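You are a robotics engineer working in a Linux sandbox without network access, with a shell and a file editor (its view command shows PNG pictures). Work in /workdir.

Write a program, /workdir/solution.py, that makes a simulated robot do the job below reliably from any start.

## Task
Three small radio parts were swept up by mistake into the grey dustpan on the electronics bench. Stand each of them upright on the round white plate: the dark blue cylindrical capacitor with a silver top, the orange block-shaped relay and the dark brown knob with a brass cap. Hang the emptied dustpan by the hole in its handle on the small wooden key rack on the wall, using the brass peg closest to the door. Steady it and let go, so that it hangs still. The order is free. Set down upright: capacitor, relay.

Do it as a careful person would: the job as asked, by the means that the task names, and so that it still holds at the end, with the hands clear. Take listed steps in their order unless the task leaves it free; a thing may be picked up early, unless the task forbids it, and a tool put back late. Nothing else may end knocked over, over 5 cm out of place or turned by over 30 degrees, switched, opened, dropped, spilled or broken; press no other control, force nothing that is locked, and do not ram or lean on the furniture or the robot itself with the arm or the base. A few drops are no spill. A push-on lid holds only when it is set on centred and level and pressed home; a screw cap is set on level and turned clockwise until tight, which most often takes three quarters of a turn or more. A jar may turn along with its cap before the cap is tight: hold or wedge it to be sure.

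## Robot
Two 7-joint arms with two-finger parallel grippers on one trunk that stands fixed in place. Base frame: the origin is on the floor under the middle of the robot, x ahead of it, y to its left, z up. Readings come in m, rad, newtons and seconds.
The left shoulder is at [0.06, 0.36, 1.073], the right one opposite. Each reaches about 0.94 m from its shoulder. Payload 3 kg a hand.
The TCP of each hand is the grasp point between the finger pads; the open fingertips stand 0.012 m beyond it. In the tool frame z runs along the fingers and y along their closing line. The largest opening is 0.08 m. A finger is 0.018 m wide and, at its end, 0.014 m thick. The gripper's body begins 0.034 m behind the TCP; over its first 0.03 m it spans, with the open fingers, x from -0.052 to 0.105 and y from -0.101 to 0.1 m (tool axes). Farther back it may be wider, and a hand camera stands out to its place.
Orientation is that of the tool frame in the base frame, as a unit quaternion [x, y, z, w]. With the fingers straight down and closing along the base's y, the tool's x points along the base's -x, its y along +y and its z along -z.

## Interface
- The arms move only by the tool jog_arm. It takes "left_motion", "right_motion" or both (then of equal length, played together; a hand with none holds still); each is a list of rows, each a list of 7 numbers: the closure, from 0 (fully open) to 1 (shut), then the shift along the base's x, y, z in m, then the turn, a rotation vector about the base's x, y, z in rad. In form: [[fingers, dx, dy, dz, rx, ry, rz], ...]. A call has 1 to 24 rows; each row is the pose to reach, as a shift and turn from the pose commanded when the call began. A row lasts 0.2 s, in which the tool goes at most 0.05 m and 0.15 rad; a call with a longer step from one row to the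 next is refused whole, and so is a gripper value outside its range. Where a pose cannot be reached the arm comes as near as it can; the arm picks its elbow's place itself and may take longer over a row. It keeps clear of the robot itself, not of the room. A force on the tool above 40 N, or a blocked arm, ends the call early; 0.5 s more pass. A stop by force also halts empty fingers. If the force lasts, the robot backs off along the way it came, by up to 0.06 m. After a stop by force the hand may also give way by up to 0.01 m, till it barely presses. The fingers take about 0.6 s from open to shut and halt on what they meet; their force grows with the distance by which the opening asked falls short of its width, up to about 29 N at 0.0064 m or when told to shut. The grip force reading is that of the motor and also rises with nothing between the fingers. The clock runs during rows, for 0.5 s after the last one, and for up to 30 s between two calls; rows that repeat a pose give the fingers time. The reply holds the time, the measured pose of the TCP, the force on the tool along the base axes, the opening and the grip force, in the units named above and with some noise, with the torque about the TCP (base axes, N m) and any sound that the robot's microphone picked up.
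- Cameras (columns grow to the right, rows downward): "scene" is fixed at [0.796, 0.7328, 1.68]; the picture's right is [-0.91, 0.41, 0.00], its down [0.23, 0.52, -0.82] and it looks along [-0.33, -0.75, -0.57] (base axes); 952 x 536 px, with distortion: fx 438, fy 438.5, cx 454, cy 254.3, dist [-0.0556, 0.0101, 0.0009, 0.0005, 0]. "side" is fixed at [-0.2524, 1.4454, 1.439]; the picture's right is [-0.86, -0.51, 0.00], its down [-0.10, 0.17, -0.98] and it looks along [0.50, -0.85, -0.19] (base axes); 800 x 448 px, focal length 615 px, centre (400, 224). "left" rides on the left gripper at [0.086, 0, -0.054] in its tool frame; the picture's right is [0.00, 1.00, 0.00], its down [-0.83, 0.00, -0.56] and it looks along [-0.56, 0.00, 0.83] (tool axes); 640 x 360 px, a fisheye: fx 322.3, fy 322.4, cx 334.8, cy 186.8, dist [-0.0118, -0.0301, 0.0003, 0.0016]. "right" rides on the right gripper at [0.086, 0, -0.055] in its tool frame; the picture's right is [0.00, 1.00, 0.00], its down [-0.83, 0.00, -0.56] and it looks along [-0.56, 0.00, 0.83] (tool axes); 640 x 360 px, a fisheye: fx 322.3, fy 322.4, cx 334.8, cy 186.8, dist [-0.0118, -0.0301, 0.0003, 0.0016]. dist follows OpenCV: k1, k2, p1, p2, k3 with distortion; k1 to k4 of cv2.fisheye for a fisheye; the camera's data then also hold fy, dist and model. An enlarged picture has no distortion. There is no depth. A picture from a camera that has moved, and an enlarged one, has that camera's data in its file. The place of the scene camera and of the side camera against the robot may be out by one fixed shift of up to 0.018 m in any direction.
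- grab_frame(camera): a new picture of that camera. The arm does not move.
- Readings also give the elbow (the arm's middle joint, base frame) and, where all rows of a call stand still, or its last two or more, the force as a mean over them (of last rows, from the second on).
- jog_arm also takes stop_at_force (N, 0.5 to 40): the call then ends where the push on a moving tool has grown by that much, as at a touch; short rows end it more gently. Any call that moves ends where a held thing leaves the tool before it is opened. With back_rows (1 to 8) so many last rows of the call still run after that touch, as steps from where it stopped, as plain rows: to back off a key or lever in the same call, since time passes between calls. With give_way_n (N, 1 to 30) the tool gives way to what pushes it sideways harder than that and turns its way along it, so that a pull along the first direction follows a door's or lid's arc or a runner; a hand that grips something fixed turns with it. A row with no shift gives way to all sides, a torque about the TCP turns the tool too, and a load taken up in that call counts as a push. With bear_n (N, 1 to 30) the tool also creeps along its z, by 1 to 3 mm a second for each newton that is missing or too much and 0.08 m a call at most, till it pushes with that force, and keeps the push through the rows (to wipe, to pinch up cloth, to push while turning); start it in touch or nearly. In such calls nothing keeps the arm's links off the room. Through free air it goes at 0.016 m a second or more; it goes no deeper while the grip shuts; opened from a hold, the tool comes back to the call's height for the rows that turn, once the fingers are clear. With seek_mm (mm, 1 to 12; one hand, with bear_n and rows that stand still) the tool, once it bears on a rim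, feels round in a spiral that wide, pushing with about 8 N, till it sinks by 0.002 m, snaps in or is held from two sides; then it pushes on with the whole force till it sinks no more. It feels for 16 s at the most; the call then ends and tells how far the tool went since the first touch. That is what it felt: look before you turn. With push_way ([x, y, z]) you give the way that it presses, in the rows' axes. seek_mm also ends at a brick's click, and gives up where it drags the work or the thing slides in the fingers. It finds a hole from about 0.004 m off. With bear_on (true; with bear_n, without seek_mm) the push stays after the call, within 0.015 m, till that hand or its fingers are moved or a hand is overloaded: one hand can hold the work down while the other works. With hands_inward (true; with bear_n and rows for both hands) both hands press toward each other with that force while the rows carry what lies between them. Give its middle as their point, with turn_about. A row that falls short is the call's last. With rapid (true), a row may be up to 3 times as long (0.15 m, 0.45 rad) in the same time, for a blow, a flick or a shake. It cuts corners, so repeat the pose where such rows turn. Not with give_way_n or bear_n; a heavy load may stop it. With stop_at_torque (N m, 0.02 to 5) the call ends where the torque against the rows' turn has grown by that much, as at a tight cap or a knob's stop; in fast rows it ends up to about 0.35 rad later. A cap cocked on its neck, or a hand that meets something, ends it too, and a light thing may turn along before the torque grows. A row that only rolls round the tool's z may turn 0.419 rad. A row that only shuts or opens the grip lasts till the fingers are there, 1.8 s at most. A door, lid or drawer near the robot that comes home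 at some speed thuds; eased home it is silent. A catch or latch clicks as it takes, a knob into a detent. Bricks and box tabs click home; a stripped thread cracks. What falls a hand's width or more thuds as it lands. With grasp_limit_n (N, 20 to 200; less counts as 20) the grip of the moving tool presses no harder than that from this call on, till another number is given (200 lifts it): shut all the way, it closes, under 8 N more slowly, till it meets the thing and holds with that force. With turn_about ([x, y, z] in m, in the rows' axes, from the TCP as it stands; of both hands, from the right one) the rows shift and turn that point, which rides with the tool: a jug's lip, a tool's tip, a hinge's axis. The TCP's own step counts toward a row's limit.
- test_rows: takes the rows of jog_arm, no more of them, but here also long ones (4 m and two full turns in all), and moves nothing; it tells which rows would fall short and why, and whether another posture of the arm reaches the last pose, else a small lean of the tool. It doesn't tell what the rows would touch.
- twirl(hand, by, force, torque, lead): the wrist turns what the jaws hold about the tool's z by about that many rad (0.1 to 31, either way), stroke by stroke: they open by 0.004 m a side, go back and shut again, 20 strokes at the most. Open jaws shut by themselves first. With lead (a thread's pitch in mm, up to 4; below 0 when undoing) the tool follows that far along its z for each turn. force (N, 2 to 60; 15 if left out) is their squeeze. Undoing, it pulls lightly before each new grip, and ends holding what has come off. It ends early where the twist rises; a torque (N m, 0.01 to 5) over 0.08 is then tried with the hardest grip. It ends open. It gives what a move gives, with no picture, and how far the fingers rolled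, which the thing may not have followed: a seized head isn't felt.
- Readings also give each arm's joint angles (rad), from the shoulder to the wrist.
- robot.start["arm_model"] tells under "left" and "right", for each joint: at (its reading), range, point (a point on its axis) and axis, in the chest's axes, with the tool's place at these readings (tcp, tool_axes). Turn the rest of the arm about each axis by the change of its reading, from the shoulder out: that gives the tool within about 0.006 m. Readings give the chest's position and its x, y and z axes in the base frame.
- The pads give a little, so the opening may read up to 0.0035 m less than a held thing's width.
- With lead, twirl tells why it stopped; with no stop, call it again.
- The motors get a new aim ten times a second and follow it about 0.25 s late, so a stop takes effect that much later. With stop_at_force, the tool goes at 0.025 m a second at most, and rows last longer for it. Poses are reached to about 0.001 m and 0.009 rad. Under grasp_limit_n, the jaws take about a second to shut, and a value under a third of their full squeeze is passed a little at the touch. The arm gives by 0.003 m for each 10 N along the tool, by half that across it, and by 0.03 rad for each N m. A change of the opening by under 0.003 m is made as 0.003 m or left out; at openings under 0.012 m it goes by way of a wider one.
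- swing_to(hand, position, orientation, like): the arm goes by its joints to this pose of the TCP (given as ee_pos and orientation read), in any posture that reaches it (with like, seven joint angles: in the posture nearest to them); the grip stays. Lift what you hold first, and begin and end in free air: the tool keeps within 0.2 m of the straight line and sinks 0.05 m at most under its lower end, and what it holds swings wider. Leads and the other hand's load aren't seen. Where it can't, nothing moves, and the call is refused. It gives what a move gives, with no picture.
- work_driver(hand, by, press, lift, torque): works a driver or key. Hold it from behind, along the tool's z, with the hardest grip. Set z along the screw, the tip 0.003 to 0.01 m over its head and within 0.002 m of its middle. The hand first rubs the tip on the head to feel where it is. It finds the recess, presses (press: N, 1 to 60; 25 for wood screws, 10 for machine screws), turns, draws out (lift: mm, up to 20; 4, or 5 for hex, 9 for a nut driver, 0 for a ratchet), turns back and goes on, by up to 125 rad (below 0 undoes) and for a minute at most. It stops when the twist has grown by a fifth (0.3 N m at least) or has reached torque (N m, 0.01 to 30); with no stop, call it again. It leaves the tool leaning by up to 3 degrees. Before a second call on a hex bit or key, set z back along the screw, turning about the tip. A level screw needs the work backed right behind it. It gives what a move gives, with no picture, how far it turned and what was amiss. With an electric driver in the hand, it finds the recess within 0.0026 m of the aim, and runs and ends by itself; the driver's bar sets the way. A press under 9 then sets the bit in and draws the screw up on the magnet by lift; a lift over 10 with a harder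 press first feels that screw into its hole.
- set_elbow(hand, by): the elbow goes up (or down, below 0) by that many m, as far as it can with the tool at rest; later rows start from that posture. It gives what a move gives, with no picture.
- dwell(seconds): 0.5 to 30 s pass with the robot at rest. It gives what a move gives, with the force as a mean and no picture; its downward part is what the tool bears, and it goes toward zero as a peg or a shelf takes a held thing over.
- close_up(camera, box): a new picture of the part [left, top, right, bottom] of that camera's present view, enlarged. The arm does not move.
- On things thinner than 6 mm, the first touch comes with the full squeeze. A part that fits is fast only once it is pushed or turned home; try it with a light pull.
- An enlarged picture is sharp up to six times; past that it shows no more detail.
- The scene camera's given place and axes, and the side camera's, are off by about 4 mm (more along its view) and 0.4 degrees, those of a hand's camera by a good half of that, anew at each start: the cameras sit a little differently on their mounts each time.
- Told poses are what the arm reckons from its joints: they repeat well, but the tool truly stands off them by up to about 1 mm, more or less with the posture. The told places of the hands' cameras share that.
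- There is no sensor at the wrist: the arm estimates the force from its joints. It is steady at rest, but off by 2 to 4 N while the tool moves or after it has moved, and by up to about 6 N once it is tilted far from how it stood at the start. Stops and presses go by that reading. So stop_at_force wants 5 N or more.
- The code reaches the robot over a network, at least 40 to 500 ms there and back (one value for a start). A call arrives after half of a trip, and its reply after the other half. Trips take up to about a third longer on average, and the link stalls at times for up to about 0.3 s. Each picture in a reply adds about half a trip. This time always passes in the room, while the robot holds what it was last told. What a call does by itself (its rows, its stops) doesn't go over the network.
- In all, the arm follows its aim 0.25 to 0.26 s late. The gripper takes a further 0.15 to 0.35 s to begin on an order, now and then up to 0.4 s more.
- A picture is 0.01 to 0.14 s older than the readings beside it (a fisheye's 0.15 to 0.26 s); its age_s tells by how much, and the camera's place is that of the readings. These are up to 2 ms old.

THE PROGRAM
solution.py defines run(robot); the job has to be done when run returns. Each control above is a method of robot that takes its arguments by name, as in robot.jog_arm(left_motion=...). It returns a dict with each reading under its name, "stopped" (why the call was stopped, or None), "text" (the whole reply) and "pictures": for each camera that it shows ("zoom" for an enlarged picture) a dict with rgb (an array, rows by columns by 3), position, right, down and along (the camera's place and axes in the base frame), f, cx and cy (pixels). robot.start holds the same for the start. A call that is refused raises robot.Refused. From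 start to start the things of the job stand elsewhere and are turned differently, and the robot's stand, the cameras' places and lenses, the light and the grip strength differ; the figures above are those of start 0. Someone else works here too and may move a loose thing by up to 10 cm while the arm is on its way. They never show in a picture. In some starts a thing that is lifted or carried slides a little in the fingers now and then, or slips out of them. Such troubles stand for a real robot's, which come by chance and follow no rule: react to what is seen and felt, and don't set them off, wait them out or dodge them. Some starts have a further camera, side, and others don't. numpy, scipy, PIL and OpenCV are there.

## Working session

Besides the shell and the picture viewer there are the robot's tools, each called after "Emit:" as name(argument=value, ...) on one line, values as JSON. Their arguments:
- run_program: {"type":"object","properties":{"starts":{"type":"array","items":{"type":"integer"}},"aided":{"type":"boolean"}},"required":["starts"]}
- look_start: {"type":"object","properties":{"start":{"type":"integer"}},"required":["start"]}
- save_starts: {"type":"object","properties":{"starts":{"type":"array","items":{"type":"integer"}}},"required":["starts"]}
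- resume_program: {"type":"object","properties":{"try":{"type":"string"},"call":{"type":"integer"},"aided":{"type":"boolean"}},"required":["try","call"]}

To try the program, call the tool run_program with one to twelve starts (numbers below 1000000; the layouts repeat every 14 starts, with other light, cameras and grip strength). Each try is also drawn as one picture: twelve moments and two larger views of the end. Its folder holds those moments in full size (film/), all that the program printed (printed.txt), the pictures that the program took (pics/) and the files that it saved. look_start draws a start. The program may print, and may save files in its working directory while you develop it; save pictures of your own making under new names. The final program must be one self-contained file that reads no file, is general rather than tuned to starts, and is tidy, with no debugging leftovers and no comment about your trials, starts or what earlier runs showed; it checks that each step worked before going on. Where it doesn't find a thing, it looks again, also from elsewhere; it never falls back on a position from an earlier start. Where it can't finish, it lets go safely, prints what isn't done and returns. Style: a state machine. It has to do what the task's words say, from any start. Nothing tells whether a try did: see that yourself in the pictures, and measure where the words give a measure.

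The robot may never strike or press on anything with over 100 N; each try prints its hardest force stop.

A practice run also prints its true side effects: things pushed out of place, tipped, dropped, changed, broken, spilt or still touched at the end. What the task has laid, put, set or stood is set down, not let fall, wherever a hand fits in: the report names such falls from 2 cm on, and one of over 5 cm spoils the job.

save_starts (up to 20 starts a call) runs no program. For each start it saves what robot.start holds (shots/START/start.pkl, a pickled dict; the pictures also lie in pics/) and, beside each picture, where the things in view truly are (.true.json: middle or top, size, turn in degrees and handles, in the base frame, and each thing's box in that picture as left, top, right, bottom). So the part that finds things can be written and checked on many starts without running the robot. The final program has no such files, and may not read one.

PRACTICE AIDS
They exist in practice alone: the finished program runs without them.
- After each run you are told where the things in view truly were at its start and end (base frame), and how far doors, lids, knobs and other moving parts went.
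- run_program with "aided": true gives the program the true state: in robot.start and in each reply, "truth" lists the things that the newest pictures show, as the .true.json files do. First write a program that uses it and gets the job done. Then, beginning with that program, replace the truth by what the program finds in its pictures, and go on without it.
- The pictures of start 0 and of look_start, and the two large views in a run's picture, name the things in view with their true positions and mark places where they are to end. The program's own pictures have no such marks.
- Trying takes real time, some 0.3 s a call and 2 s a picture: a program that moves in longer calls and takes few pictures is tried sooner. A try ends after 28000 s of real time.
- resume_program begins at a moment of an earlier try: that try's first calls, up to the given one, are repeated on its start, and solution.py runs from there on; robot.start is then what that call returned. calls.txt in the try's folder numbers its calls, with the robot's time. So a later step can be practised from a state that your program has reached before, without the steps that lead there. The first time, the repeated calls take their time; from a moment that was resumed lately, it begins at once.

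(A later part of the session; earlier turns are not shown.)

```bash
cd /workdir && python3 -c "
import pickle,json,glob,numpy as np
np.set_printoptions(precision=3,suppress=True)
for s in range(20):
    d=pickle.load(open(f'shots/{s}/start.pkl','rb'))
    th={}
    for f in glob.glob(f'shots/{s}/pics/*.true.json'):
        for t in json.load(open(f))['things']: th[t['name']]=t
    print('==',s,list(d['pictures']),d['left_ee_pos'],d['right_ee_pos'],d['chest position'],d['pictures']['scene']['position'],d['pictures']['scene']['f'],d['pictures']['scene']['rgb'].shape, d['pictures']['left']['f'], d['pictures']['left'].get('model'))
    for n,t in sorted(th.items()):
        print('   ',{k:v for k,v in t.items() if k!='box'})
"; python3 -c "
import cv2,scipy,numpy;print(cv2.__version__,scipy.__version__,numpy.__version__)
import pkgutil;print([m.name for m in pkgutil.iter_modules() if 'site' in str(m.module_finder)])"
```

```text
== 0 ['scene', 'right', 'left', 'side'] [0.4017, 0.2722, 1.4426] [0.3287, -0.0675, 1.4351] [0.0, 0.0002, 1.0729] [0.796 0.733 1.68 ] 438.0 (536, 952, 3) 322.3 fisheye
    {'name': 'capacitor', 'centre': [0.516, 0.262, 0.876], 'size': [0.019, 0.019, 0.025], 'yaw': 135.0, 'tilt': 0, 'foot_top_z': [0.863, 0.889]}
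    {'name': 'dustpan', 'centre': [0.518, 0.263, 0.892], 'size': [0.343, 0.245, 0.064], 'yaw': 45.0, 'tilt': 0, 'foot_top_z': [0.86, 0.924], 'handles': [[0.434, 0.179, 0.909]]}
    {'name': 'relay', 'centre': [0.6, 0.345, 0.876], 'size': [0.028, 0.02, 0.022], 'yaw': 135.0, 'tilt': 4, 'foot_top_z': [0.864, 0.888]}
    {'name': 'right key peg', 'top': [0.675, -0.264, 1.333], 'size': [0.012, 0.044], 'yaw': -135.0}
    {'name': 'side plate', 'centre': [0.668, 0.025, 0.87], 'size': [0.2, 0.197, 0.02], 'yaw': 37.0, 'tilt': 0, 'foot_top_z': [0.86, 0.88]}
    {'name': 'spare knob', 'centre': [0.544, 0.318, 0.872], 'size': [0.026, 0.026, 0.016], 'yaw': 135.0, 'tilt': 0, 'foot_top_z': [0.864, 0.88]}
== 1 ['scene', 'right', 'left', 'side'] [0.4047, 0.2681, 1.4029] [0.333, -0.0412, 1.4031] [0.0, 0.0001, 1.073] [ 0.359 -0.136  2.064] 631.4 (536, 952, 3) 322.3 fisheye
    {'name': 'capacitor', 'centre': [0.481, 0.297, 0.876], 'size': [0.019, 0.019, 0.025], 'yaw': 135.0, 'tilt': 0, 'foot_top_z': [0.863, 0.889]}
    {'name': 'dustpan', 'centre': [0.482, 0.299, 0.892], 'size': [0.343, 0.245, 0.064], 'yaw': 45.0, 'tilt': 0, 'foot_top_z': [0.86, 0.924], 'handles': [[0.398, 0.215, 0.909]]}
    {'name': 'relay', 'centre': [0.565, 0.381, 0.876], 'size': [0.028, 0.02, 0.022], 'yaw': 135.0, 'tilt': 4, 'foot_top_z': [0.864, 0.888]}
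    {'name': 'right key peg', 'top': [0.639, -0.229, 1.333], 'size': [0.012, 0.044], 'yaw': -135.0}
    {'name': 'side plate', 'centre': [0.617, 0.074, 0.87], 'size': [0.2, 0.197, 0.02], 'yaw': -141.0, 'tilt': 0, 'foot_top_z': [0.86, 0.88]}
    {'name': 'spare knob', 'centre': [0.509, 0.354, 0.872], 'size': [0.026, 0.026, 0.016], 'yaw': 135.0, 'tilt': 0, 'foot_top_z': [0.864, 0.88]}
== 2 ['scene', 'right', 'left', 'side'] [0.3471, 0.2195, 1.4731] [0.3329, -0.0468, 1.4024] [0.0002, -0.0001, 1.073] [ 0.254 -0.506  1.851] 707.6 (536, 952, 3) 322.3 fisheye
    {'name': 'capacitor', 'centre': [0.516, 0.262, 0.876], 'size': [0.019, 0.019, 0.025], 'yaw': 135.0, 'tilt': 0, 'foot_top_z': [0.863, 0.889]}
    {'name': 'dustpan', 'centre': [0.518, 0.263, 0.892], 'size': [0.343, 0.245, 0.064], 'yaw': 45.0, 'tilt': 0, 'foot_top_z': [0.86, 0.924], 'handles': [[0.434, 0.179, 0.909]]}
    {'name': 'relay', 'centre': [0.6, 0.345, 0.876], 'size': [0.028, 0.02, 0.022], 'yaw': 135.0, 'tilt': 4, 'foot_top_z': [0.864, 0.888]}
    {'name': 'right key peg', 'top': [0.675, -0.264, 1.333], 'size': [0.012, 0.044], 'yaw': -135.0}
    {'name': 'side plate', 'centre': [0.682, 0.01, 0.87], 'size': [0.2, 0.197, 0.02], 'yaw': -139.0, 'tilt': 0, 'foot_top_z': [0.86, 0.88]}
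    {'name': 'spare knob', 'centre': [0.544, 0.318, 0.872], 'size': [0.026, 0.026, 0.016], 'yaw': 135.0, 'tilt': 0, 'foot_top_z': [0.864, 0.88]}
== 3 ['scene', 'right', 'left', 'side'] [0.4023, 0.2712, 1.4307] [0.3992, -0.097, 1.4028] [0.0001, -0.0001, 1.073] [0.702 0.82  1.651] 433.7 (536, 952, 3) 322.3 fisheye
    {'name': 'capacitor', 'centre': [0.551, 0.297, 0.876], 'size': [0.019, 0.019, 0.025], 'yaw': 135.0, 'tilt': 0, 'foot_top_z': [0.863, 0.889]}
    {'name': 'dustpan', 'centre': [0.553, 0.299, 0.892], 'size': [0.343, 0.245, 0.064], 'yaw': 45.0, 'tilt': 0, 'foot_top_z': [0.86, 0.924], 'handles': [[0.469, 0.215, 0.909]]}
    {'name': 'relay', 'centre': [0.635, 0.381, 0.876], 'size': [0.028, 0.02, 0.022], 'yaw': 135.0, 'tilt': 4, 'foot_top_z': [0.864, 0.888]}
    {'name': 'right key peg', 'top': [0.71, -0.229, 1.333], 'size': [0.012, 0.044], 'yaw': -135.0}
    {'name': 'side plate', 'centre': [0.735, 0.034, 0.87], 'size': [0.2, 0.197, 0.02], 'yaw': 133.0, 'tilt': 0, 'foot_top_z': [0.86, 0.88]}
    {'name': 'spare knob', 'centre': [0.58, 0.354, 0.872], 'size': [0.026, 0.026, 0.016], 'yaw': 135.0, 'tilt': 0, 'foot_top_z': [0.864, 0.88]}
== 4 ['scene', 'right', 'left', 'side'] [0.3358, 0.0092, 1.4037] [0.2633, -0.3148, 1.5054] [0.0001, 0.0001, 1.073] [ 1.439 -0.029  1.835] 616.7 (536, 952, 3) 322.3 fisheye
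    {'name': 'capacitor', 'centre': [0.55, -0.08, 0.876], 'size': [0.019, 0.019, 0.025], 'yaw': 90.0, 'tilt': 0, 'foot_top_z': [0.863, 0.889]}
    {'name': 'dustpan', 'centre': [0.552, -0.08, 0.892], 'size': [0.343, 0.245, 0.064], 'yaw': 0.0, 'tilt': 0, 'foot_top_z': [0.86, 0.924], 'handles': [[0.434, -0.08, 0.909]]}
    {'name': 'relay', 'centre': [0.669, -0.08, 0.876], 'size': [0.028, 0.02, 0.022], 'yaw': 90.0, 'tilt': 4, 'foot_top_z': [0.864, 0.888]}
    {'name': 'right key peg', 'top': [0.29, -0.564, 1.333], 'size': [0.012, 0.044], 'yaw': -180.0}
    {'name': 'side plate', 'centre': [0.499, -0.339, 0.87], 'size': [0.2, 0.197, 0.02], 'yaw': -99.0, 'tilt': 0, 'foot_top_z': [0.86, 0.88]}
    {'name': 'spare knob', 'centre': [0.61, -0.06, 0.872], 'size': [0.026, 0.026, 0.016], 'yaw': 90.0, 'tilt': 0, 'foot_top_z': [0.864, 0.88]}
== 5 ['scene', 'right', 'left', 'side'] [0.31, 0.1274, 1.4536] [0.316, -0.1137, 1.4747] [-0.0001, -0.0001, 1.073] [0.218 0.938 1.867] 608.9 (536, 952, 3) 322.3 fisheye
    {'name': 'capacitor', 'centre': [0.481, 0.155, 0.876], 'size': [0.019, 0.019, 0.025], 'yaw': 135.0, 'tilt': 0, 'foot_top_z': [0.863, 0.889]}
    {'name': 'dustpan', 'centre': [0.482, 0.157, 0.892], 'size': [0.343, 0.245, 0.064], 'yaw': 45.0, 'tilt': 0, 'foot_top_z': [0.86, 0.924], 'handles': [[0.398, 0.073, 0.909]]}
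    {'name': 'relay', 'centre': [0.565, 0.239, 0.876], 'size': [0.028, 0.02, 0.022], 'yaw': 135.0, 'tilt': 4, 'foot_top_z': [0.864, 0.888]}
    {'name': 'right key peg', 'top': [0.639, -0.371, 1.333], 'size': [0.012, 0.044], 'yaw': -135.0}
    {'name': 'side plate', 'centre': [0.634, -0.09, 0.87], 'size': [0.2, 0.197, 0.02], 'yaw': -134.0, 'tilt': 0, 'foot_top_z': [0.86, 0.88]}
    {'name': 'spare knob', 'centre': [0.509, 0.212, 0.872], 'size': [0.026, 0.026, 0.016], 'yaw': 135.0, 'tilt': 0, 'foot_top_z': [0.864, 0.88]}
== 6 ['scene', 'right', 'left', 'side'] [0.2802, 0.1859, 1.494] [0.3882, -0.1341, 1.431] [-0.0, 0.0, 1.0729] [0.287 0.038 2.041] 626.9 (536, 952, 3) 322.3 fisheye
    {'name': 'capacitor', 'centre': [0.551, 0.226, 0.876], 'size': [0.019, 0.019, 0.025], 'yaw': 135.0, 'tilt': 0, 'foot_top_z': [0.863, 0.889]}
    {'name': 'dustpan', 'centre': [0.553, 0.228, 0.892], 'size': [0.343, 0.245, 0.064], 'yaw': 45.0, 'tilt': 0, 'foot_top_z': [0.86, 0.924], 'handles': [[0.469, 0.144, 0.909]]}
    {'name': 'relay', 'centre': [0.635, 0.31, 0.876], 'size': [0.028, 0.02, 0.022], 'yaw': 135.0, 'tilt': 4, 'foot_top_z': [0.864, 0.888]}
    {'name': 'right key peg', 'top': [0.71, -0.3, 1.333], 'size': [0.012, 0.044], 'yaw': -135.0}
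    {'name': 'side plate', 'centre': [0.687, 0.011, 0.87], 'size': [0.2, 0.197, 0.02], 'yaw': -48.0, 'tilt': 0, 'foot_top_z': [0.86, 0.88]}
    {'name': 'spare knob', 'centre': [0.58, 0.283, 0.872], 'size': [0.026, 0.026, 0.016], 'yaw': 135.0, 'tilt': 0, 'foot_top_z': [0.864, 0.88]}
== 7 ['scene', 'right', 'left', 'side'] [0.4045, 0.268, 1.4432] [0.3994, -0.0982, 1.4025] [-0.0, 0.0, 1.0731] [ 0.336 -0.107  2.074] 702.9 (536, 952, 3) 322.3 fisheye
    {'name': 'capacitor', 'centre': [0.445, 0.262, 0.876], 'size': [0.019, 0.019, 0.025], 'yaw': 135.0, 'tilt': 0, 'foot_top_z': [0.863, 0.889]}
    {'name': 'dustpan', 'centre': [0.447, 0.263, 0.892], 'size': [0.343, 0.245, 0.064], 'yaw': 45.0, 'tilt': 0, 'foot_top_z': [0.86, 0.924], 'handles': [[0.363, 0.179, 0.909]]}
    {'name': 'relay', 'centre': [0.529, 0.345, 0.876], 'size': [0.028, 0.02, 0.022], 'yaw': 135.0, 'tilt': 4, 'foot_top_z': [0.864, 0.888]}
    {'name': 'right key peg', 'top': [0.604, -0.264, 1.333], 'size': [0.012, 0.044], 'yaw': -135.0}
    {'name': 'side plate', 'centre': [0.576, 0.028, 0.87], 'size': [0.2, 0.197, 0.02], 'yaw': -45.0, 'tilt': 0, 'foot_top_z': [0.86, 0.88]}
    {'name': 'spare knob', 'centre': [0.474, 0.318, 0.872], 'size': [0.026, 0.026, 0.016], 'yaw': 135.0, 'tilt': 0, 'foot_top_z': [0.864, 0.88]}
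== 8 ['scene', 'right', 'left', 'side'] [0.3246, 0.2516, 1.4768] [0.3296, -0.065, 1.4447] [0.0001, -0.0001, 1.0731] [0.727 1.094 1.826] 608.3 (536, 952, 3) 322.3 fisheye
    {'name': 'capacitor', 'centre': [0.516, 0.262, 0.876], 'size': [0.019, 0.019, 0.025], 'yaw': 135.0, 'tilt': 0, 'foot_top_z': [0.863, 0.889]}
    {'name': 'dustpan', 'centre': [0.518, 0.263, 0.892], 'size': [0.343, 0.245, 0.064], 'yaw': 45.0, 'tilt': 0, 'foot_top_z': [0.86, 0.924], 'handles': [[0.434, 0.179, 0.909]]}
    {'name': 'relay', 'centre': [0.6, 0.345, 0.876], 'size': [0.028, 0.02, 0.022], 'yaw': 135.0, 'tilt': 4, 'foot_top_z': [0.864, 0.888]}
    {'name': 'right key peg', 'top': [0.675, -0.264, 1.333], 'size': [0.012, 0.044], 'yaw': -135.0}
    {'name': 'side plate', 'centre': [0.683, 0.018, 0.87], 'size': [0.2, 0.197, 0.02], 'yaw': 157.0, 'tilt': 0, 'foot_top_z': [0.86, 0.88]}
    {'name': 'spare knob', 'centre': [0.544, 0.318, 0.872], 'size': [0.026, 0.026, 0.016], 'yaw': 135.0, 'tilt': 0, 'foot_top_z': [0.864, 0.88]}
== 9 ['scene', 'right', 'left', 'side'] [0.2749, 0.1928, 1.4885] [0.335, -0.0293, 1.4028] [0.0, 0.0002, 1.0729] [0.043 0.74  1.548] 472.2 (536, 952, 3) 322.3 fisheye
    {'name': 'capacitor', 'centre': [0.481, 0.297, 0.876], 'size': [0.019, 0.019, 0.025], 'yaw': 135.0, 'tilt': 0, 'foot_top_z': [0.863, 0.889]}
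    {'name': 'dustpan', 'centre': [0.482, 0.299, 0.892], 'size': [0.343, 0.245, 0.064], 'yaw': 45.0, 'tilt': 0, 'foot_top_z': [0.86, 0.924], 'handles': [[0.398, 0.215, 0.909]]}
    {'name': 'relay', 'centre': [0.565, 0.381, 0.876], 'size': [0.028, 0.02, 0.022], 'yaw': 135.0, 'tilt': 4, 'foot_top_z': [0.864, 0.888]}
    {'name': 'right key peg', 'top': [0.639, -0.229, 1.333], 'size': [0.012, 0.044], 'yaw': -135.0}
    {'name': 'side plate', 'centre': [0.634, 0.062, 0.87], 'size': [0.2, 0.197, 0.02], 'yaw': -141.0, 'tilt': 0, 'foot_top_z': [0.86, 0.88]}
    {'name': 'spare knob', 'centre': [0.509, 0.354, 0.872], 'size': [0.026, 0.026, 0.016], 'yaw': 135.0, 'tilt': 0, 'foot_top_z': [0.864, 0.88]}
== 10 ['scene', 'right', 'left', 'side'] [0.2852, 0.178, 1.5001] [0.4031, -0.0797, 1.402] [-0.0, -0.0, 1.0729] [0.808 0.847 2.088] 622.6 (536, 952, 3) 322.3 fisheye
    {'name': 'capacitor', 'centre': [0.445, 0.262, 0.876], 'size': [0.019, 0.019, 0.025], 'yaw': 135.0, 'tilt': 0, 'foot_top_z': [0.863, 0.889]}
    {'name': 'dustpan', 'centre': [0.447, 0.263, 0.892], 'size': [0.343, 0.245, 0.064], 'yaw': 45.0, 'tilt': 0, 'foot_top_z': [0.86, 0.924], 'handles': [[0.363, 0.179, 0.909]]}
    {'name': 'relay', 'centre': [0.529, 0.345, 0.876], 'size': [0.028, 0.02, 0.022], 'yaw': 135.0, 'tilt': 4, 'foot_top_z': [0.864, 0.888]}
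    {'name': 'right key peg', 'top': [0.604, -0.264, 1.333], 'size': [0.012, 0.044], 'yaw': -135.0}
    {'name': 'side plate', 'centre': [0.626, 0.006, 0.87], 'size': [0.2, 0.197, 0.02], 'yaw': -27.0, 'tilt': 0, 'foot_top_z': [0.86, 0.88]}
    {'name': 'spare knob', 'centre': [0.474, 0.318, 0.872], 'size': [0.026, 0.026, 0.016], 'yaw': 135.0, 'tilt': 0, 'foot_top_z': [0.864, 0.88]}
== 11 ['scene', 'right', 'left', 'side'] [0.4268, 0.3388, 1.403] [0.3961, -0.1081, 1.4027] [-0.0003, 0.0001, 1.073] [0.62  0.225 2.058] 571.6 (536, 952, 3) 322.3 fisheye
    {'name': 'capacitor', 'centre': [0.445, 0.262, 0.876], 'size': [0.019, 0.019, 0.025], 'yaw': 135.0, 'tilt': 0, 'foot_top_z': [0.863, 0.889]}
    {'name': 'dustpan', 'centre': [0.447, 0.263, 0.892], 'size': [0.343, 0.245, 0.064], 'yaw': 45.0, 'tilt': 0, 'foot_top_z': [0.86, 0.924], 'handles': [[0.363, 0.179, 0.909]]}
    {'name': 'relay', 'centre': [0.529, 0.345, 0.876], 'size': [0.028, 0.02, 0.022], 'yaw': 135.0, 'tilt': 4, 'foot_top_z': [0.864, 0.888]}
    {'name': 'right key peg', 'top': [0.604, -0.264, 1.333], 'size': [0.012, 0.044], 'yaw': -135.0}
    {'name': 'side plate', 'centre': [0.578, 0.05, 0.87], 'size': [0.2, 0.197, 0.02], 'yaw': -133.0, 'tilt': 0, 'foot_top_z': [0.86, 0.88]}
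    {'name': 'spare knob', 'centre': [0.474, 0.318, 0.872], 'size': [0.026, 0.026, 0.016], 'yaw': 135.0, 'tilt': 0, 'foot_top_z': [0.864, 0.88]}
== 12 ['scene', 'right', 'left', 'side'] [0.4034, 0.4218, 1.4262] [0.3342, -0.0322, 1.4416] [-0.0002, -0.0, 1.073] [0.95  1.011 1.886] 609.5 (536, 952, 3) 322.3 fisheye
    {'name': 'capacitor', 'centre': [0.445, 0.332, 0.876], 'size': [0.019, 0.019, 0.025], 'yaw': 135.0, 'tilt': 0, 'foot_top_z': [0.863, 0.889]}
    {'name': 'dustpan', 'centre': [0.447, 0.334, 0.892], 'size': [0.343, 0.245, 0.064], 'yaw': 45.0, 'tilt': 0, 'foot_top_z': [0.86, 0.924], 'handles': [[0.363, 0.25, 0.909]]}
    {'name': 'relay', 'centre': [0.529, 0.416, 0.876], 'size': [0.028, 0.02, 0.022], 'yaw': 135.0, 'tilt': 4, 'foot_top_z': [0.864, 0.888]}
    {'name': 'right key peg', 'top': [0.604, -0.194, 1.333], 'size': [0.012, 0.044], 'yaw': -135.0}
    {'name': 'side plate', 'centre': [0.598, 0.134, 0.87], 'size': [0.2, 0.197, 0.02], 'yaw': -40.0, 'tilt': 0, 'foot_top_z': [0.86, 0.88]}
    {'name': 'spare knob', 'centre': [0.474, 0.389, 0.872], 'size': [0.026, 0.026, 0.016], 'yaw': 135.0, 'tilt': 0, 'foot_top_z': [0.864, 0.88]}
== 13 ['scene', 'right', 'left', 'side'] [0.29, 0.2903, 1.5179] [0.3359, 0.0028, 1.4031] [-0.0, 0.0001, 1.0731] [0.118 1.015 1.921] 623.3 (536, 952, 3) 322.3 fisheye
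    {'name': 'capacitor', 'centre': [0.516, 0.332, 0.876], 'size': [0.019, 0.019, 0.025], 'yaw': 135.0, 'tilt': 0, 'foot_top_z': [0.863, 0.889]}
    {'name': 'dustpan', 'centre': [0.518, 0.334, 0.892], 'size': [0.343, 0.245, 0.064], 'yaw': 45.0, 'tilt': 0, 'foot_top_z': [0.86, 0.924], 'handles': [[0.434, 0.25, 0.909]]}
    {'name': 'relay', 'centre': [0.6, 0.416, 0.876], 'size': [0.028, 0.02, 0.022], 'yaw': 135.0, 'tilt': 4, 'foot_top_z': [0.864, 0.888]}
    {'name': 'right key peg', 'top': [0.675, -0.194, 1.333], 'size': [0.012, 0.044], 'yaw': -135.0}
    {'name': 'side plate', 'centre': [0.675, 0.129, 0.87], 'size': [0.2, 0.197, 0.02], 'yaw': 129.0, 'tilt': 0, 'foot_top_z': [0.86, 0.88]}
    {'name': 'spare knob', 'centre': [0.544, 0.389, 0.872], 'size': [0.026, 0.026, 0.016], 'yaw': 135.0, 'tilt': 0, 'foot_top_z': [0.864, 0.88]}
== 14 ['scene', 'right', 'left', 'side'] [0.4699, 0.3133, 1.4031] [0.4052, -0.065, 1.4033] [0.0, 0.0001, 1.0729] [1.259 0.839 1.798] 631.1 (536, 952, 3) 322.3 fisheye
    {'name': 'capacitor', 'centre': [0.516, 0.262, 0.876], 'size': [0.019, 0.019, 0.025], 'yaw': 135.0, 'tilt': 0, 'foot_top_z': [0.863, 0.889]}
    {'name': 'dustpan', 'centre': [0.518, 0.263, 0.892], 'size': [0.343, 0.245, 0.064], 'yaw': 45.0, 'tilt': 0, 'foot_top_z': [0.86, 0.924], 'handles': [[0.434, 0.179, 0.909]]}
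    {'name': 'relay', 'centre': [0.6, 0.345, 0.876], 'size': [0.028, 0.02, 0.022], 'yaw': 135.0, 'tilt': 4, 'foot_top_z': [0.864, 0.888]}
    {'name': 'right key peg', 'top': [0.675, -0.264, 1.333], 'size': [0.012, 0.044], 'yaw': -135.0}
    {'name': 'side plate', 'centre': [0.668, 0.025, 0.87], 'size': [0.2, 0.197, 0.02], 'yaw': 37.0, 'tilt': 0, 'foot_top_z': [0.86, 0.88]}
    {'name': 'spare knob', 'centre': [0.544, 0.318, 0.872], 'size': [0.026, 0.026, 0.016], 'yaw': 135.0, 'tilt': 0, 'foot_top_z': [0.864, 0.88]}
== 15 ['scene', 'right', 'left', 'side'] [0.4192, 0.3866, 1.4336] [0.3329, -0.0396, 1.4029] [-0.0, -0.0001, 1.0729] [0.873 1.041 1.866] 607.7 (536, 952, 3) 322.3 fisheye
    {'name': 'capacitor', 'centre': [0.481, 0.297, 0.876], 'size': [0.019, 0.019, 0.025], 'yaw': 135.0, 'tilt': 0, 'foot_top_z': [0.863, 0.889]}
    {'name': 'dustpan', 'centre': [0.482, 0.299, 0.892], 'size': [0.343, 0.245, 0.064], 'yaw': 45.0, 'tilt': 0, 'foot_top_z': [0.86, 0.924], 'handles': [[0.398, 0.215, 0.909]]}
    {'name': 'relay', 'centre': [0.565, 0.381, 0.876], 'size': [0.028, 0.02, 0.022], 'yaw': 135.0, 'tilt': 4, 'foot_top_z': [0.864, 0.888]}
    {'name': 'right key peg', 'top': [0.639, -0.229, 1.333], 'size': [0.012, 0.044], 'yaw': -135.0}
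    {'name': 'side plate', 'centre': [0.617, 0.074, 0.87], 'size': [0.2, 0.197, 0.02], 'yaw': -141.0, 'tilt': 0, 'foot_top_z': [0.86, 0.88]}
    {'name': 'spare knob', 'centre': [0.509, 0.354, 0.872], 'size': [0.026, 0.026, 0.016], 'yaw': 135.0, 'tilt': 0, 'foot_top_z': [0.864, 0.88]}
== 16 ['scene', 'right', 'left', 'side'] [0.3335, 0.2396, 1.4659] [0.4015, -0.086, 1.4027] [-0.0001, 0.0001, 1.0728] [0.707 0.991 1.966] 601.2 (536, 952, 3) 322.3 fisheye
    {'name': 'capacitor', 'centre': [0.516, 0.262, 0.876], 'size': [0.019, 0.019, 0.025], 'yaw': 135.0, 'tilt': 0, 'foot_top_z': [0.863, 0.889]}
    {'name': 'dustpan', 'centre': [0.518, 0.263, 0.892], 'size': [0.343, 0.245, 0.064], 'yaw': 45.0, 'tilt': 0, 'foot_top_z': [0.86, 0.924], 'handles': [[0.434, 0.179, 0.909]]}
    {'name': 'relay', 'centre': [0.6, 0.345, 0.876], 'size': [0.028, 0.02, 0.022], 'yaw': 135.0, 'tilt': 4, 'foot_top_z': [0.864, 0.888]}
    {'name': 'right key peg', 'top': [0.675, -0.264, 1.333], 'size': [0.012, 0.044], 'yaw': -135.0}
    {'name': 'side plate', 'centre': [0.682, 0.01, 0.87], 'size': [0.2, 0.197, 0.02], 'yaw': -139.0, 'tilt': 0, 'foot_top_z': [0.86, 0.88]}
    {'name': 'spare knob', 'centre': [0.544, 0.318, 0.872], 'size': [0.026, 0.026, 0.016], 'yaw': 135.0, 'tilt': 0, 'foot_top_z': [0.864, 0.88]}
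== 17 ['scene', 'right', 'left', 'side'] [0.4024, 0.2711, 1.4029] [0.3277, -0.0714, 1.4455] [-0.0, -0.0001, 1.0731] [0.357 0.016 2.067] 707.0 (536, 952, 3) 322.3 fisheye
    {'name': 'capacitor', 'centre': [0.551, 0.297, 0.876], 'size': [0.019, 0.019, 0.025], 'yaw': 135.0, 'tilt': 0, 'foot_top_z': [0.863, 0.889]}
    {'name': 'dustpan', 'centre': [0.553, 0.299, 0.892], 'size': [0.343, 0.245, 0.064], 'yaw': 45.0, 'tilt': 0, 'foot_top_z': [0.86, 0.924], 'handles': [[0.469, 0.215, 0.909]]}
    {'name': 'relay', 'centre': [0.635, 0.381, 0.876], 'size': [0.028, 0.02, 0.022], 'yaw': 135.0, 'tilt': 4, 'foot_top_z': [0.864, 0.888]}
    {'name': 'right key peg', 'top': [0.71, -0.229, 1.333], 'size': [0.012, 0.044], 'yaw': -135.0}
    {'name': 'side plate', 'centre': [0.735, 0.034, 0.87], 'size': [0.2, 0.197, 0.02], 'yaw': 133.0, 'tilt': 0, 'foot_top_z': [0.86, 0.88]}
    {'name': 'spare knob', 'centre': [0.58, 0.354, 0.872], 'size': [0.026, 0.026, 0.016], 'yaw': 135.0, 'tilt': 0, 'foot_top_z': [0.864, 0.88]}
== 18 ['scene', 'right', 'left', 'side'] [0.3359, -0.0029, 1.4029] [0.29, -0.2895, 1.4934] [-0.0001, -0.0, 1.073] [0.925 0.657 1.841] 608.0 (536, 952, 3) 322.3 fisheye
    {'name': 'capacitor', 'centre': [0.55, -0.08, 0.876], 'size': [0.019, 0.019, 0.025], 'yaw': 90.0, 'tilt': 0, 'foot_top_z': [0.863, 0.889]}
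    {'name': 'dustpan', 'centre': [0.552, -0.08, 0.892], 'size': [0.343, 0.245, 0.064], 'yaw': 0.0, 'tilt': 0, 'foot_top_z': [0.86, 0.924], 'handles': [[0.434, -0.08, 0.909]]}
    {'name': 'relay', 'centre': [0.669, -0.08, 0.876], 'size': [0.028, 0.02, 0.022], 'yaw': 90.0, 'tilt': 4, 'foot_top_z': [0.864, 0.888]}
    {'name': 'right key peg', 'top': [0.29, -0.564, 1.333], 'size': [0.012, 0.044], 'yaw': -180.0}
    {'name': 'side plate', 'centre': [0.499, -0.339, 0.87], 'size': [0.2, 0.197, 0.02], 'yaw': -99.0, 'tilt': 0, 'foot_top_z': [0.86, 0.88]}
    {'name': 'spare knob', 'centre': [0.61, -0.06, 0.872], 'size': [0.026, 0.026, 0.016], 'yaw': 90.0, 'tilt': 0, 'foot_top_z': [0.864, 0.88]}
== 19 ['scene', 'right', 'left', 'side'] [0.4446, 0.1941, 1.4029] [0.3012, -0.1487, 1.4677] [0.0002, 0.0, 1.073] [ 0.233 -0.541  1.881] 707.6 (536, 952, 3) 322.3 fisheye
    {'name': 'capacitor', 'centre': [0.481, 0.155, 0.876], 'size': [0.019, 0.019, 0.025], 'yaw': 135.0, 'tilt': 0, 'foot_top_z': [0.863, 0.889]}
    {'name': 'dustpan', 'centre': [0.482, 0.157, 0.892], 'size': [0.343, 0.245, 0.064], 'yaw': 45.0, 'tilt': 0, 'foot_top_z': [0.86, 0.924], 'handles': [[0.398, 0.073, 0.909]]}
    {'name': 'relay', 'centre': [0.565, 0.239, 0.876], 'size': [0.028, 0.02, 0.022], 'yaw': 135.0, 'tilt': 4, 'foot_top_z': [0.864, 0.888]}
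    {'name': 'right key peg', 'top': [0.639, -0.371, 1.333], 'size': [0.012, 0.044], 'yaw': -135.0}
    {'name': 'side plate', 'centre': [0.634, -0.09, 0.87], 'size': [0.2, 0.197, 0.02], 'yaw': -134.0, 'tilt': 0, 'foot_top_z': [0.86, 0.88]}
    {'name': 'spare knob', 'centre': [0.509, 0.212, 0.872], 'size': [0.026, 0.026, 0.016], 'yaw': 135.0, 'tilt': 0, 'foot_top_z': [0.864, 0.88]}
4.12.0 1.16.1 2.3.5
['OpenGL', 'PIL', 'absl', 'etils', 'fsspec', 'glfw', 'importlib_resources', 'mujoco', 'numpy', 'scipy', 'typing_extensions', 'zipp']
```

```bash
cd /workdir && mkdir -p dev view && cat > dev/mont.py <<'E'
import cv2,numpy as np,sys
def mont(ims,cols,w=None):
    if w: ims=[cv2.resize(i,(w,int(i.shape[0]*w/i.shape[1])),interpolation=cv2.INTER_AREA if w<i.shape[1] else cv2.INTER_CUBIC) for i in ims]
    H=max(i.shape[0] for i in ims);W=max(i.shape[1] for i in ims)
    rows=(len(ims)+cols-1)//cols
    o=np.zeros((rows*H,cols*W,3),np.uint8)
    for k,i in enumerate(ims):
        o[k//cols*H:k//cols*H+i.shape[0],k%cols*W:k%cols*W+i.shape[1]]=i
    return o
if __name__=='__main__':
    out,cols,w=sys.argv[1:4]
    ims=[]
    for f in sys.argv[4:]:
        i=cv2.imread(f); cv2.putText(i,f[-32:],(5,15),0,0.5,(0,255,255),1); ims.append(i)
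    cv2.imwrite(out,mont(ims,int(cols),int(w) or None))
E
python3 dev/mont.py view/scenes.png 3 640 shots/{1,2,3,4,5,6,7,8,9,10,11,12}/pics/000_scene.png
python3 dev/mont.py view/lefts.png 3 640 shots/{1,2,4,5,9,13}/pics/000_{left,right}.png
```

```text
(no output)
```

View /workdir/view/scenes.png

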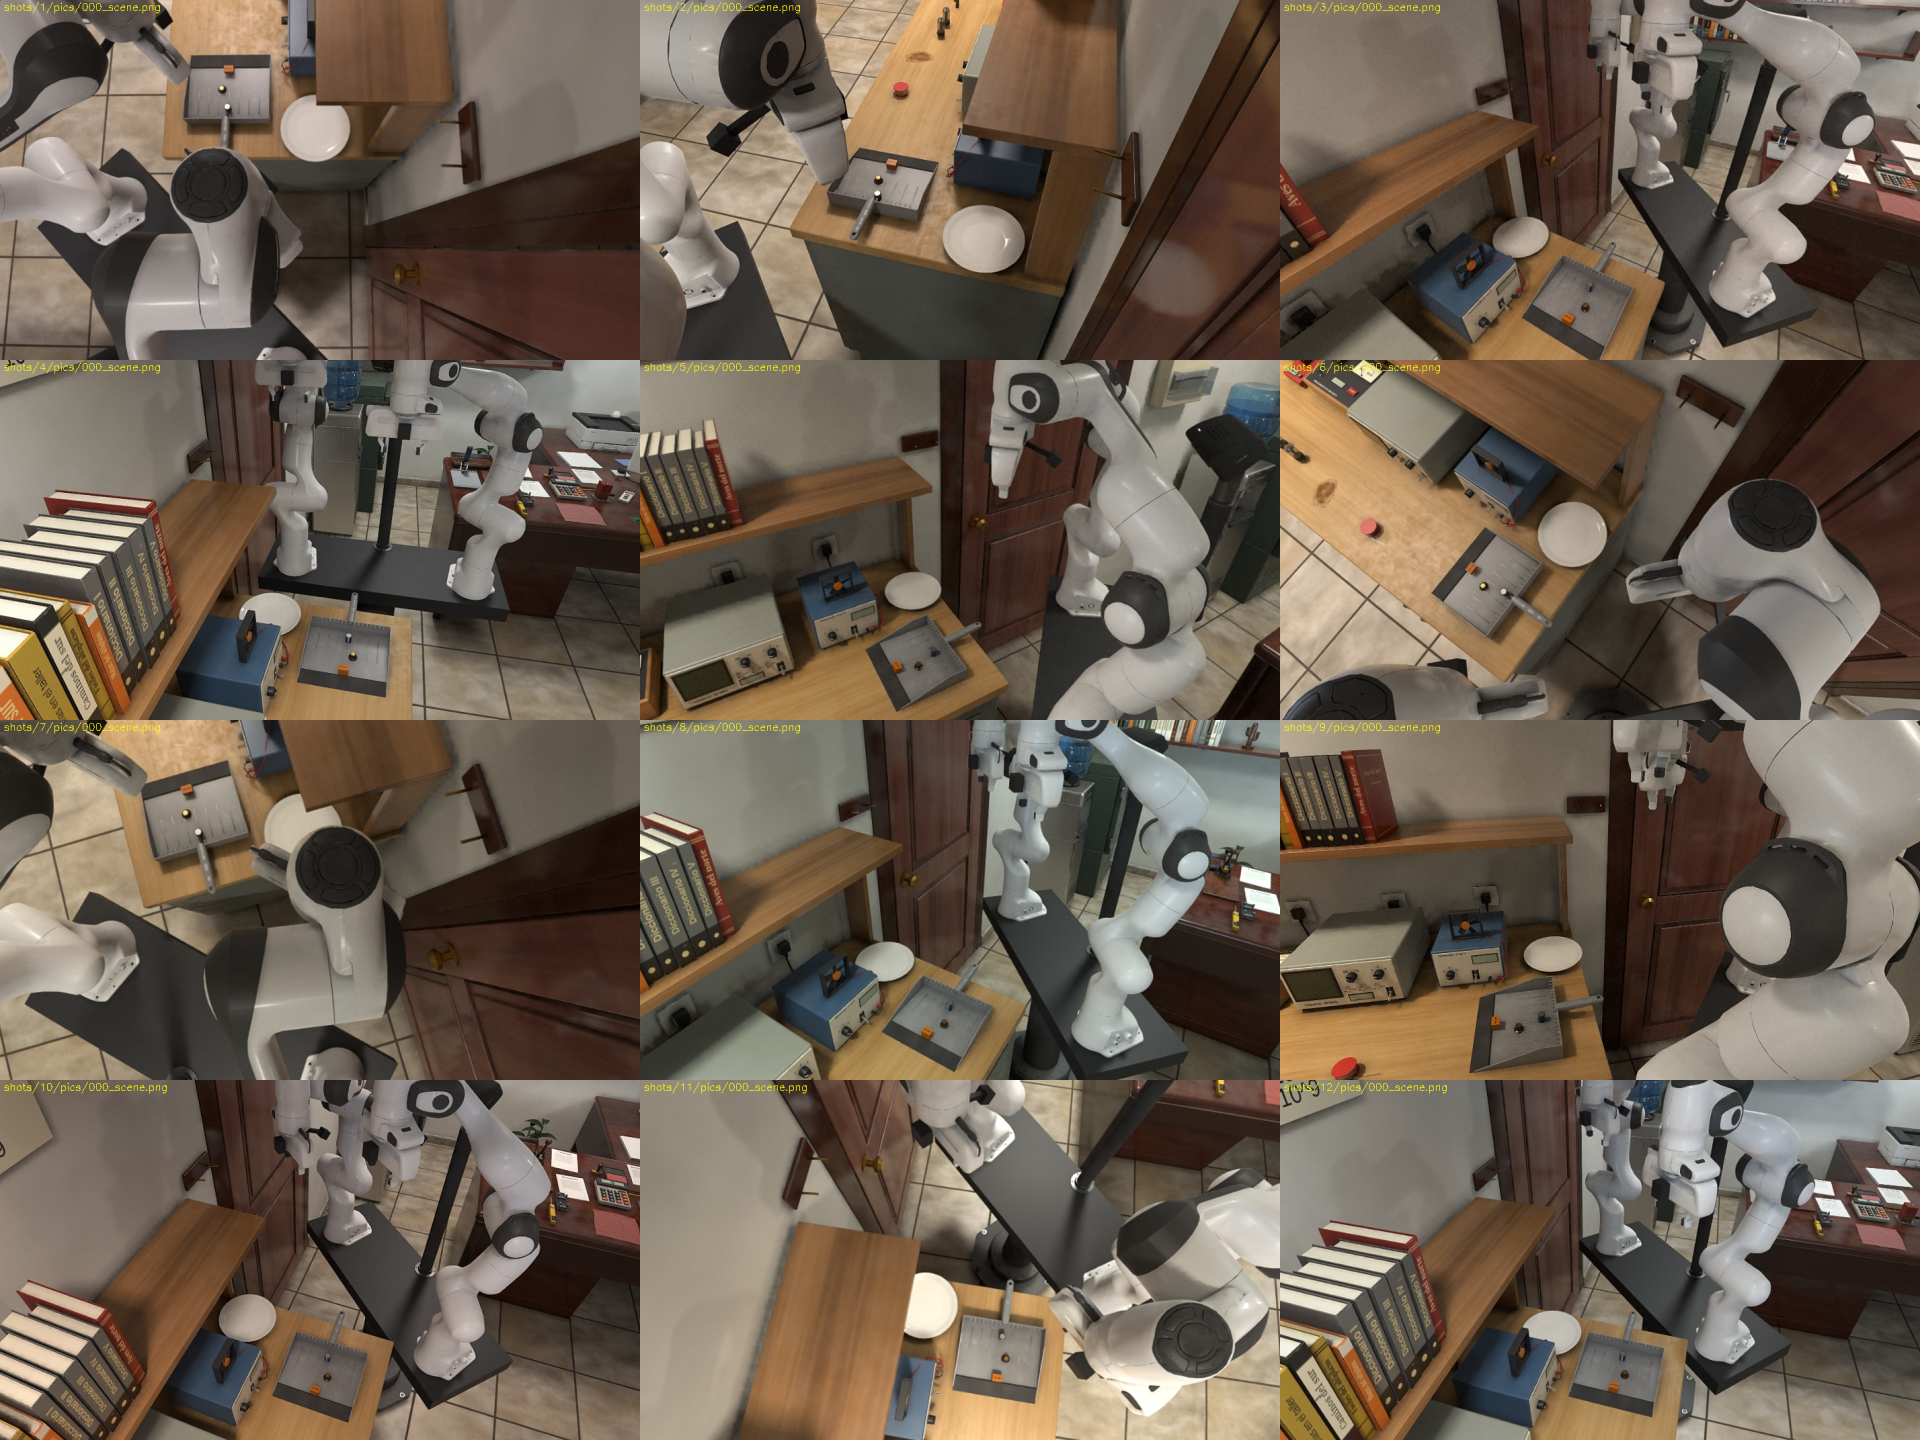

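View /workdir/view/lefts.png

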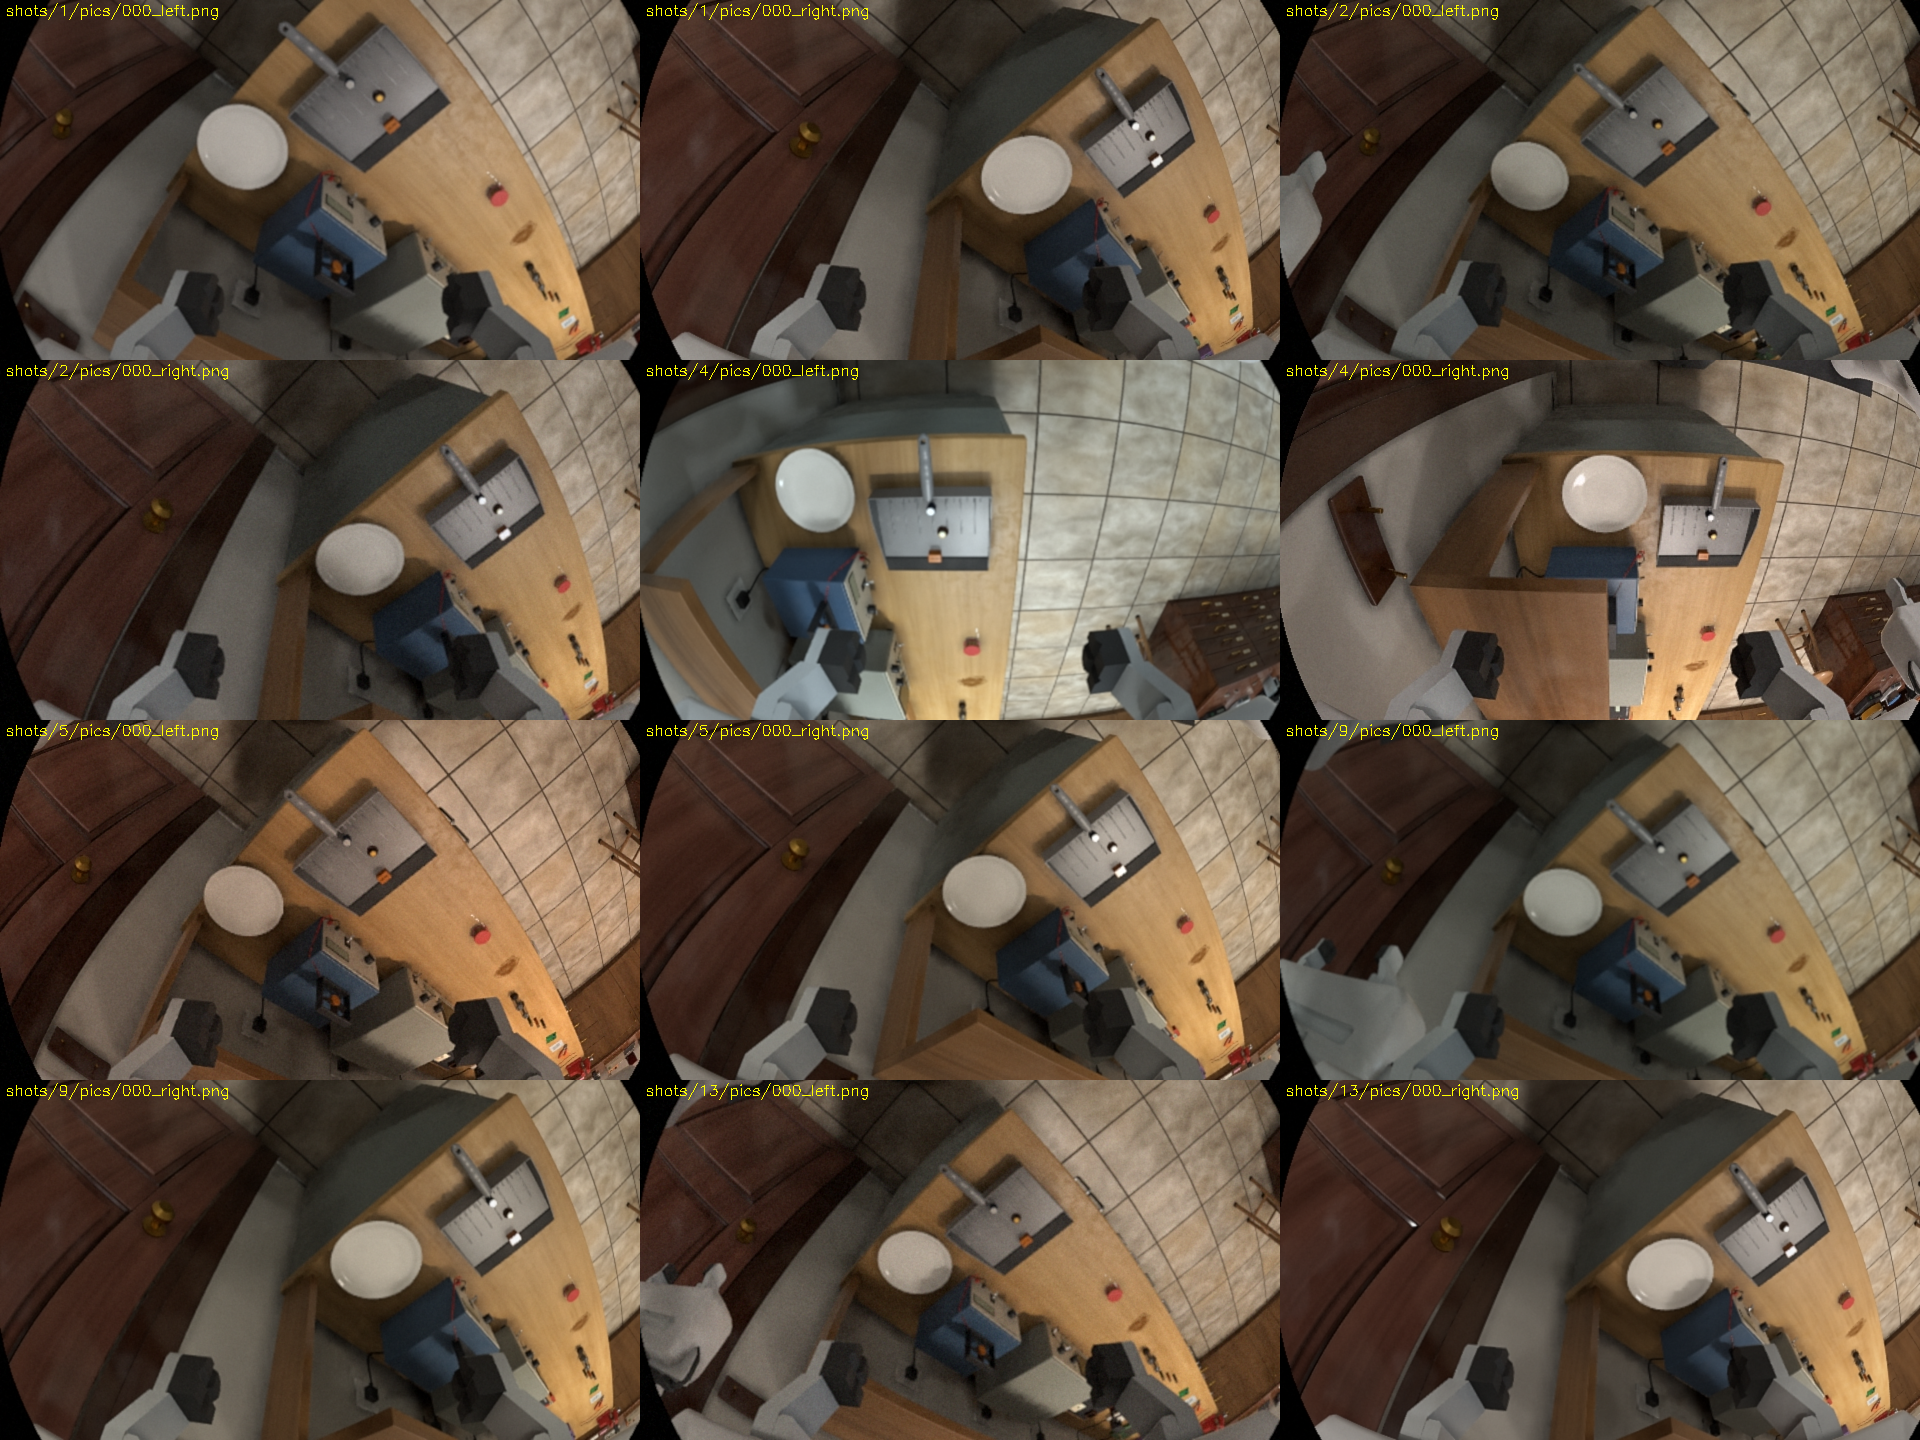

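```bash
cd /workdir && cat > solution.py <<'E'
import numpy as np, pickle, time
from scipy.spatial.transform import Rotation as Rot
def run(robot):
    out={}
    def keep(n,r):
        print(n, r['time_s'], r['stopped'], list(r['pictures']))
        for c,p in r['pictures'].items():
            out[n+'_'+c]=p
            print('   ',c,{a:(b if a!='rgb' else b.shape) for a,b in p.items()})
    print(robot.start.get('truth'))
    t=time.time()
    r=robot.jog_arm(left_motion=[[0,0,0,-0.02,0,0,0.1]]); keep('jog',r); print(r['text'],time.time()-t)
    r=robot.test_rows(left_motion=[[0,0.9,0,-0.02,0,0,0.1]]); print(r)
    keep('side_pan',robot.close_up(camera='side',box=[290,290,450,380]))
    keep('side_rack',robot.close_up(camera='side',box=[340,100,480,180]))
    keep('scene_rack',robot.close_up(camera='scene',box=[230,90,390,180]))
    keep('scene_pan',robot.close_up(camera='scene',box=[380,335,580,525]))
    D=Rot.from_quat([0,1,0,0]); Z=lambda a:Rot.from_euler('z',a,degrees=True)
    r=robot.swing_to(hand='left',position=[0.42,0.165,1.10],orientation=list((Z(45)*D).as_quat())); print(r['text'])
    keep('l1',robot.grab_frame(camera='left'))
    keep('l1z',robot.close_up(camera='left',box=[235,0,435,200]))
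    keep('l1z2',robot.close_up(camera='left',box=[255,150,415,310]))
    r=robot.swing_to(hand='left',position=[0.40,0.27,1.40],orientation=list((Z(45)*D).as_quat()))
    n=np.array([1,-1,0])/2**.5; x=np.array([0,0,1.]); R=Rot.from_matrix(np.c_[x,np.cross(n,x),n])
    p=np.array([0.675,-0.264,1.333])-0.15*n+[0,0,0.03]
    try:
        r=robot.swing_to(hand='right',position=list(p),orientation=list(R.as_quat())); print(r['text'])
        keep('r1',robot.grab_frame(camera='right'))
        keep('r1z',robot.close_up(camera='right',box=[235,100,535,270]))
    except robot.Refused as e: print('ref',e)
    pickle.dump(out,open('out.pkl','wb'))
E
```

```text
(no output)
```

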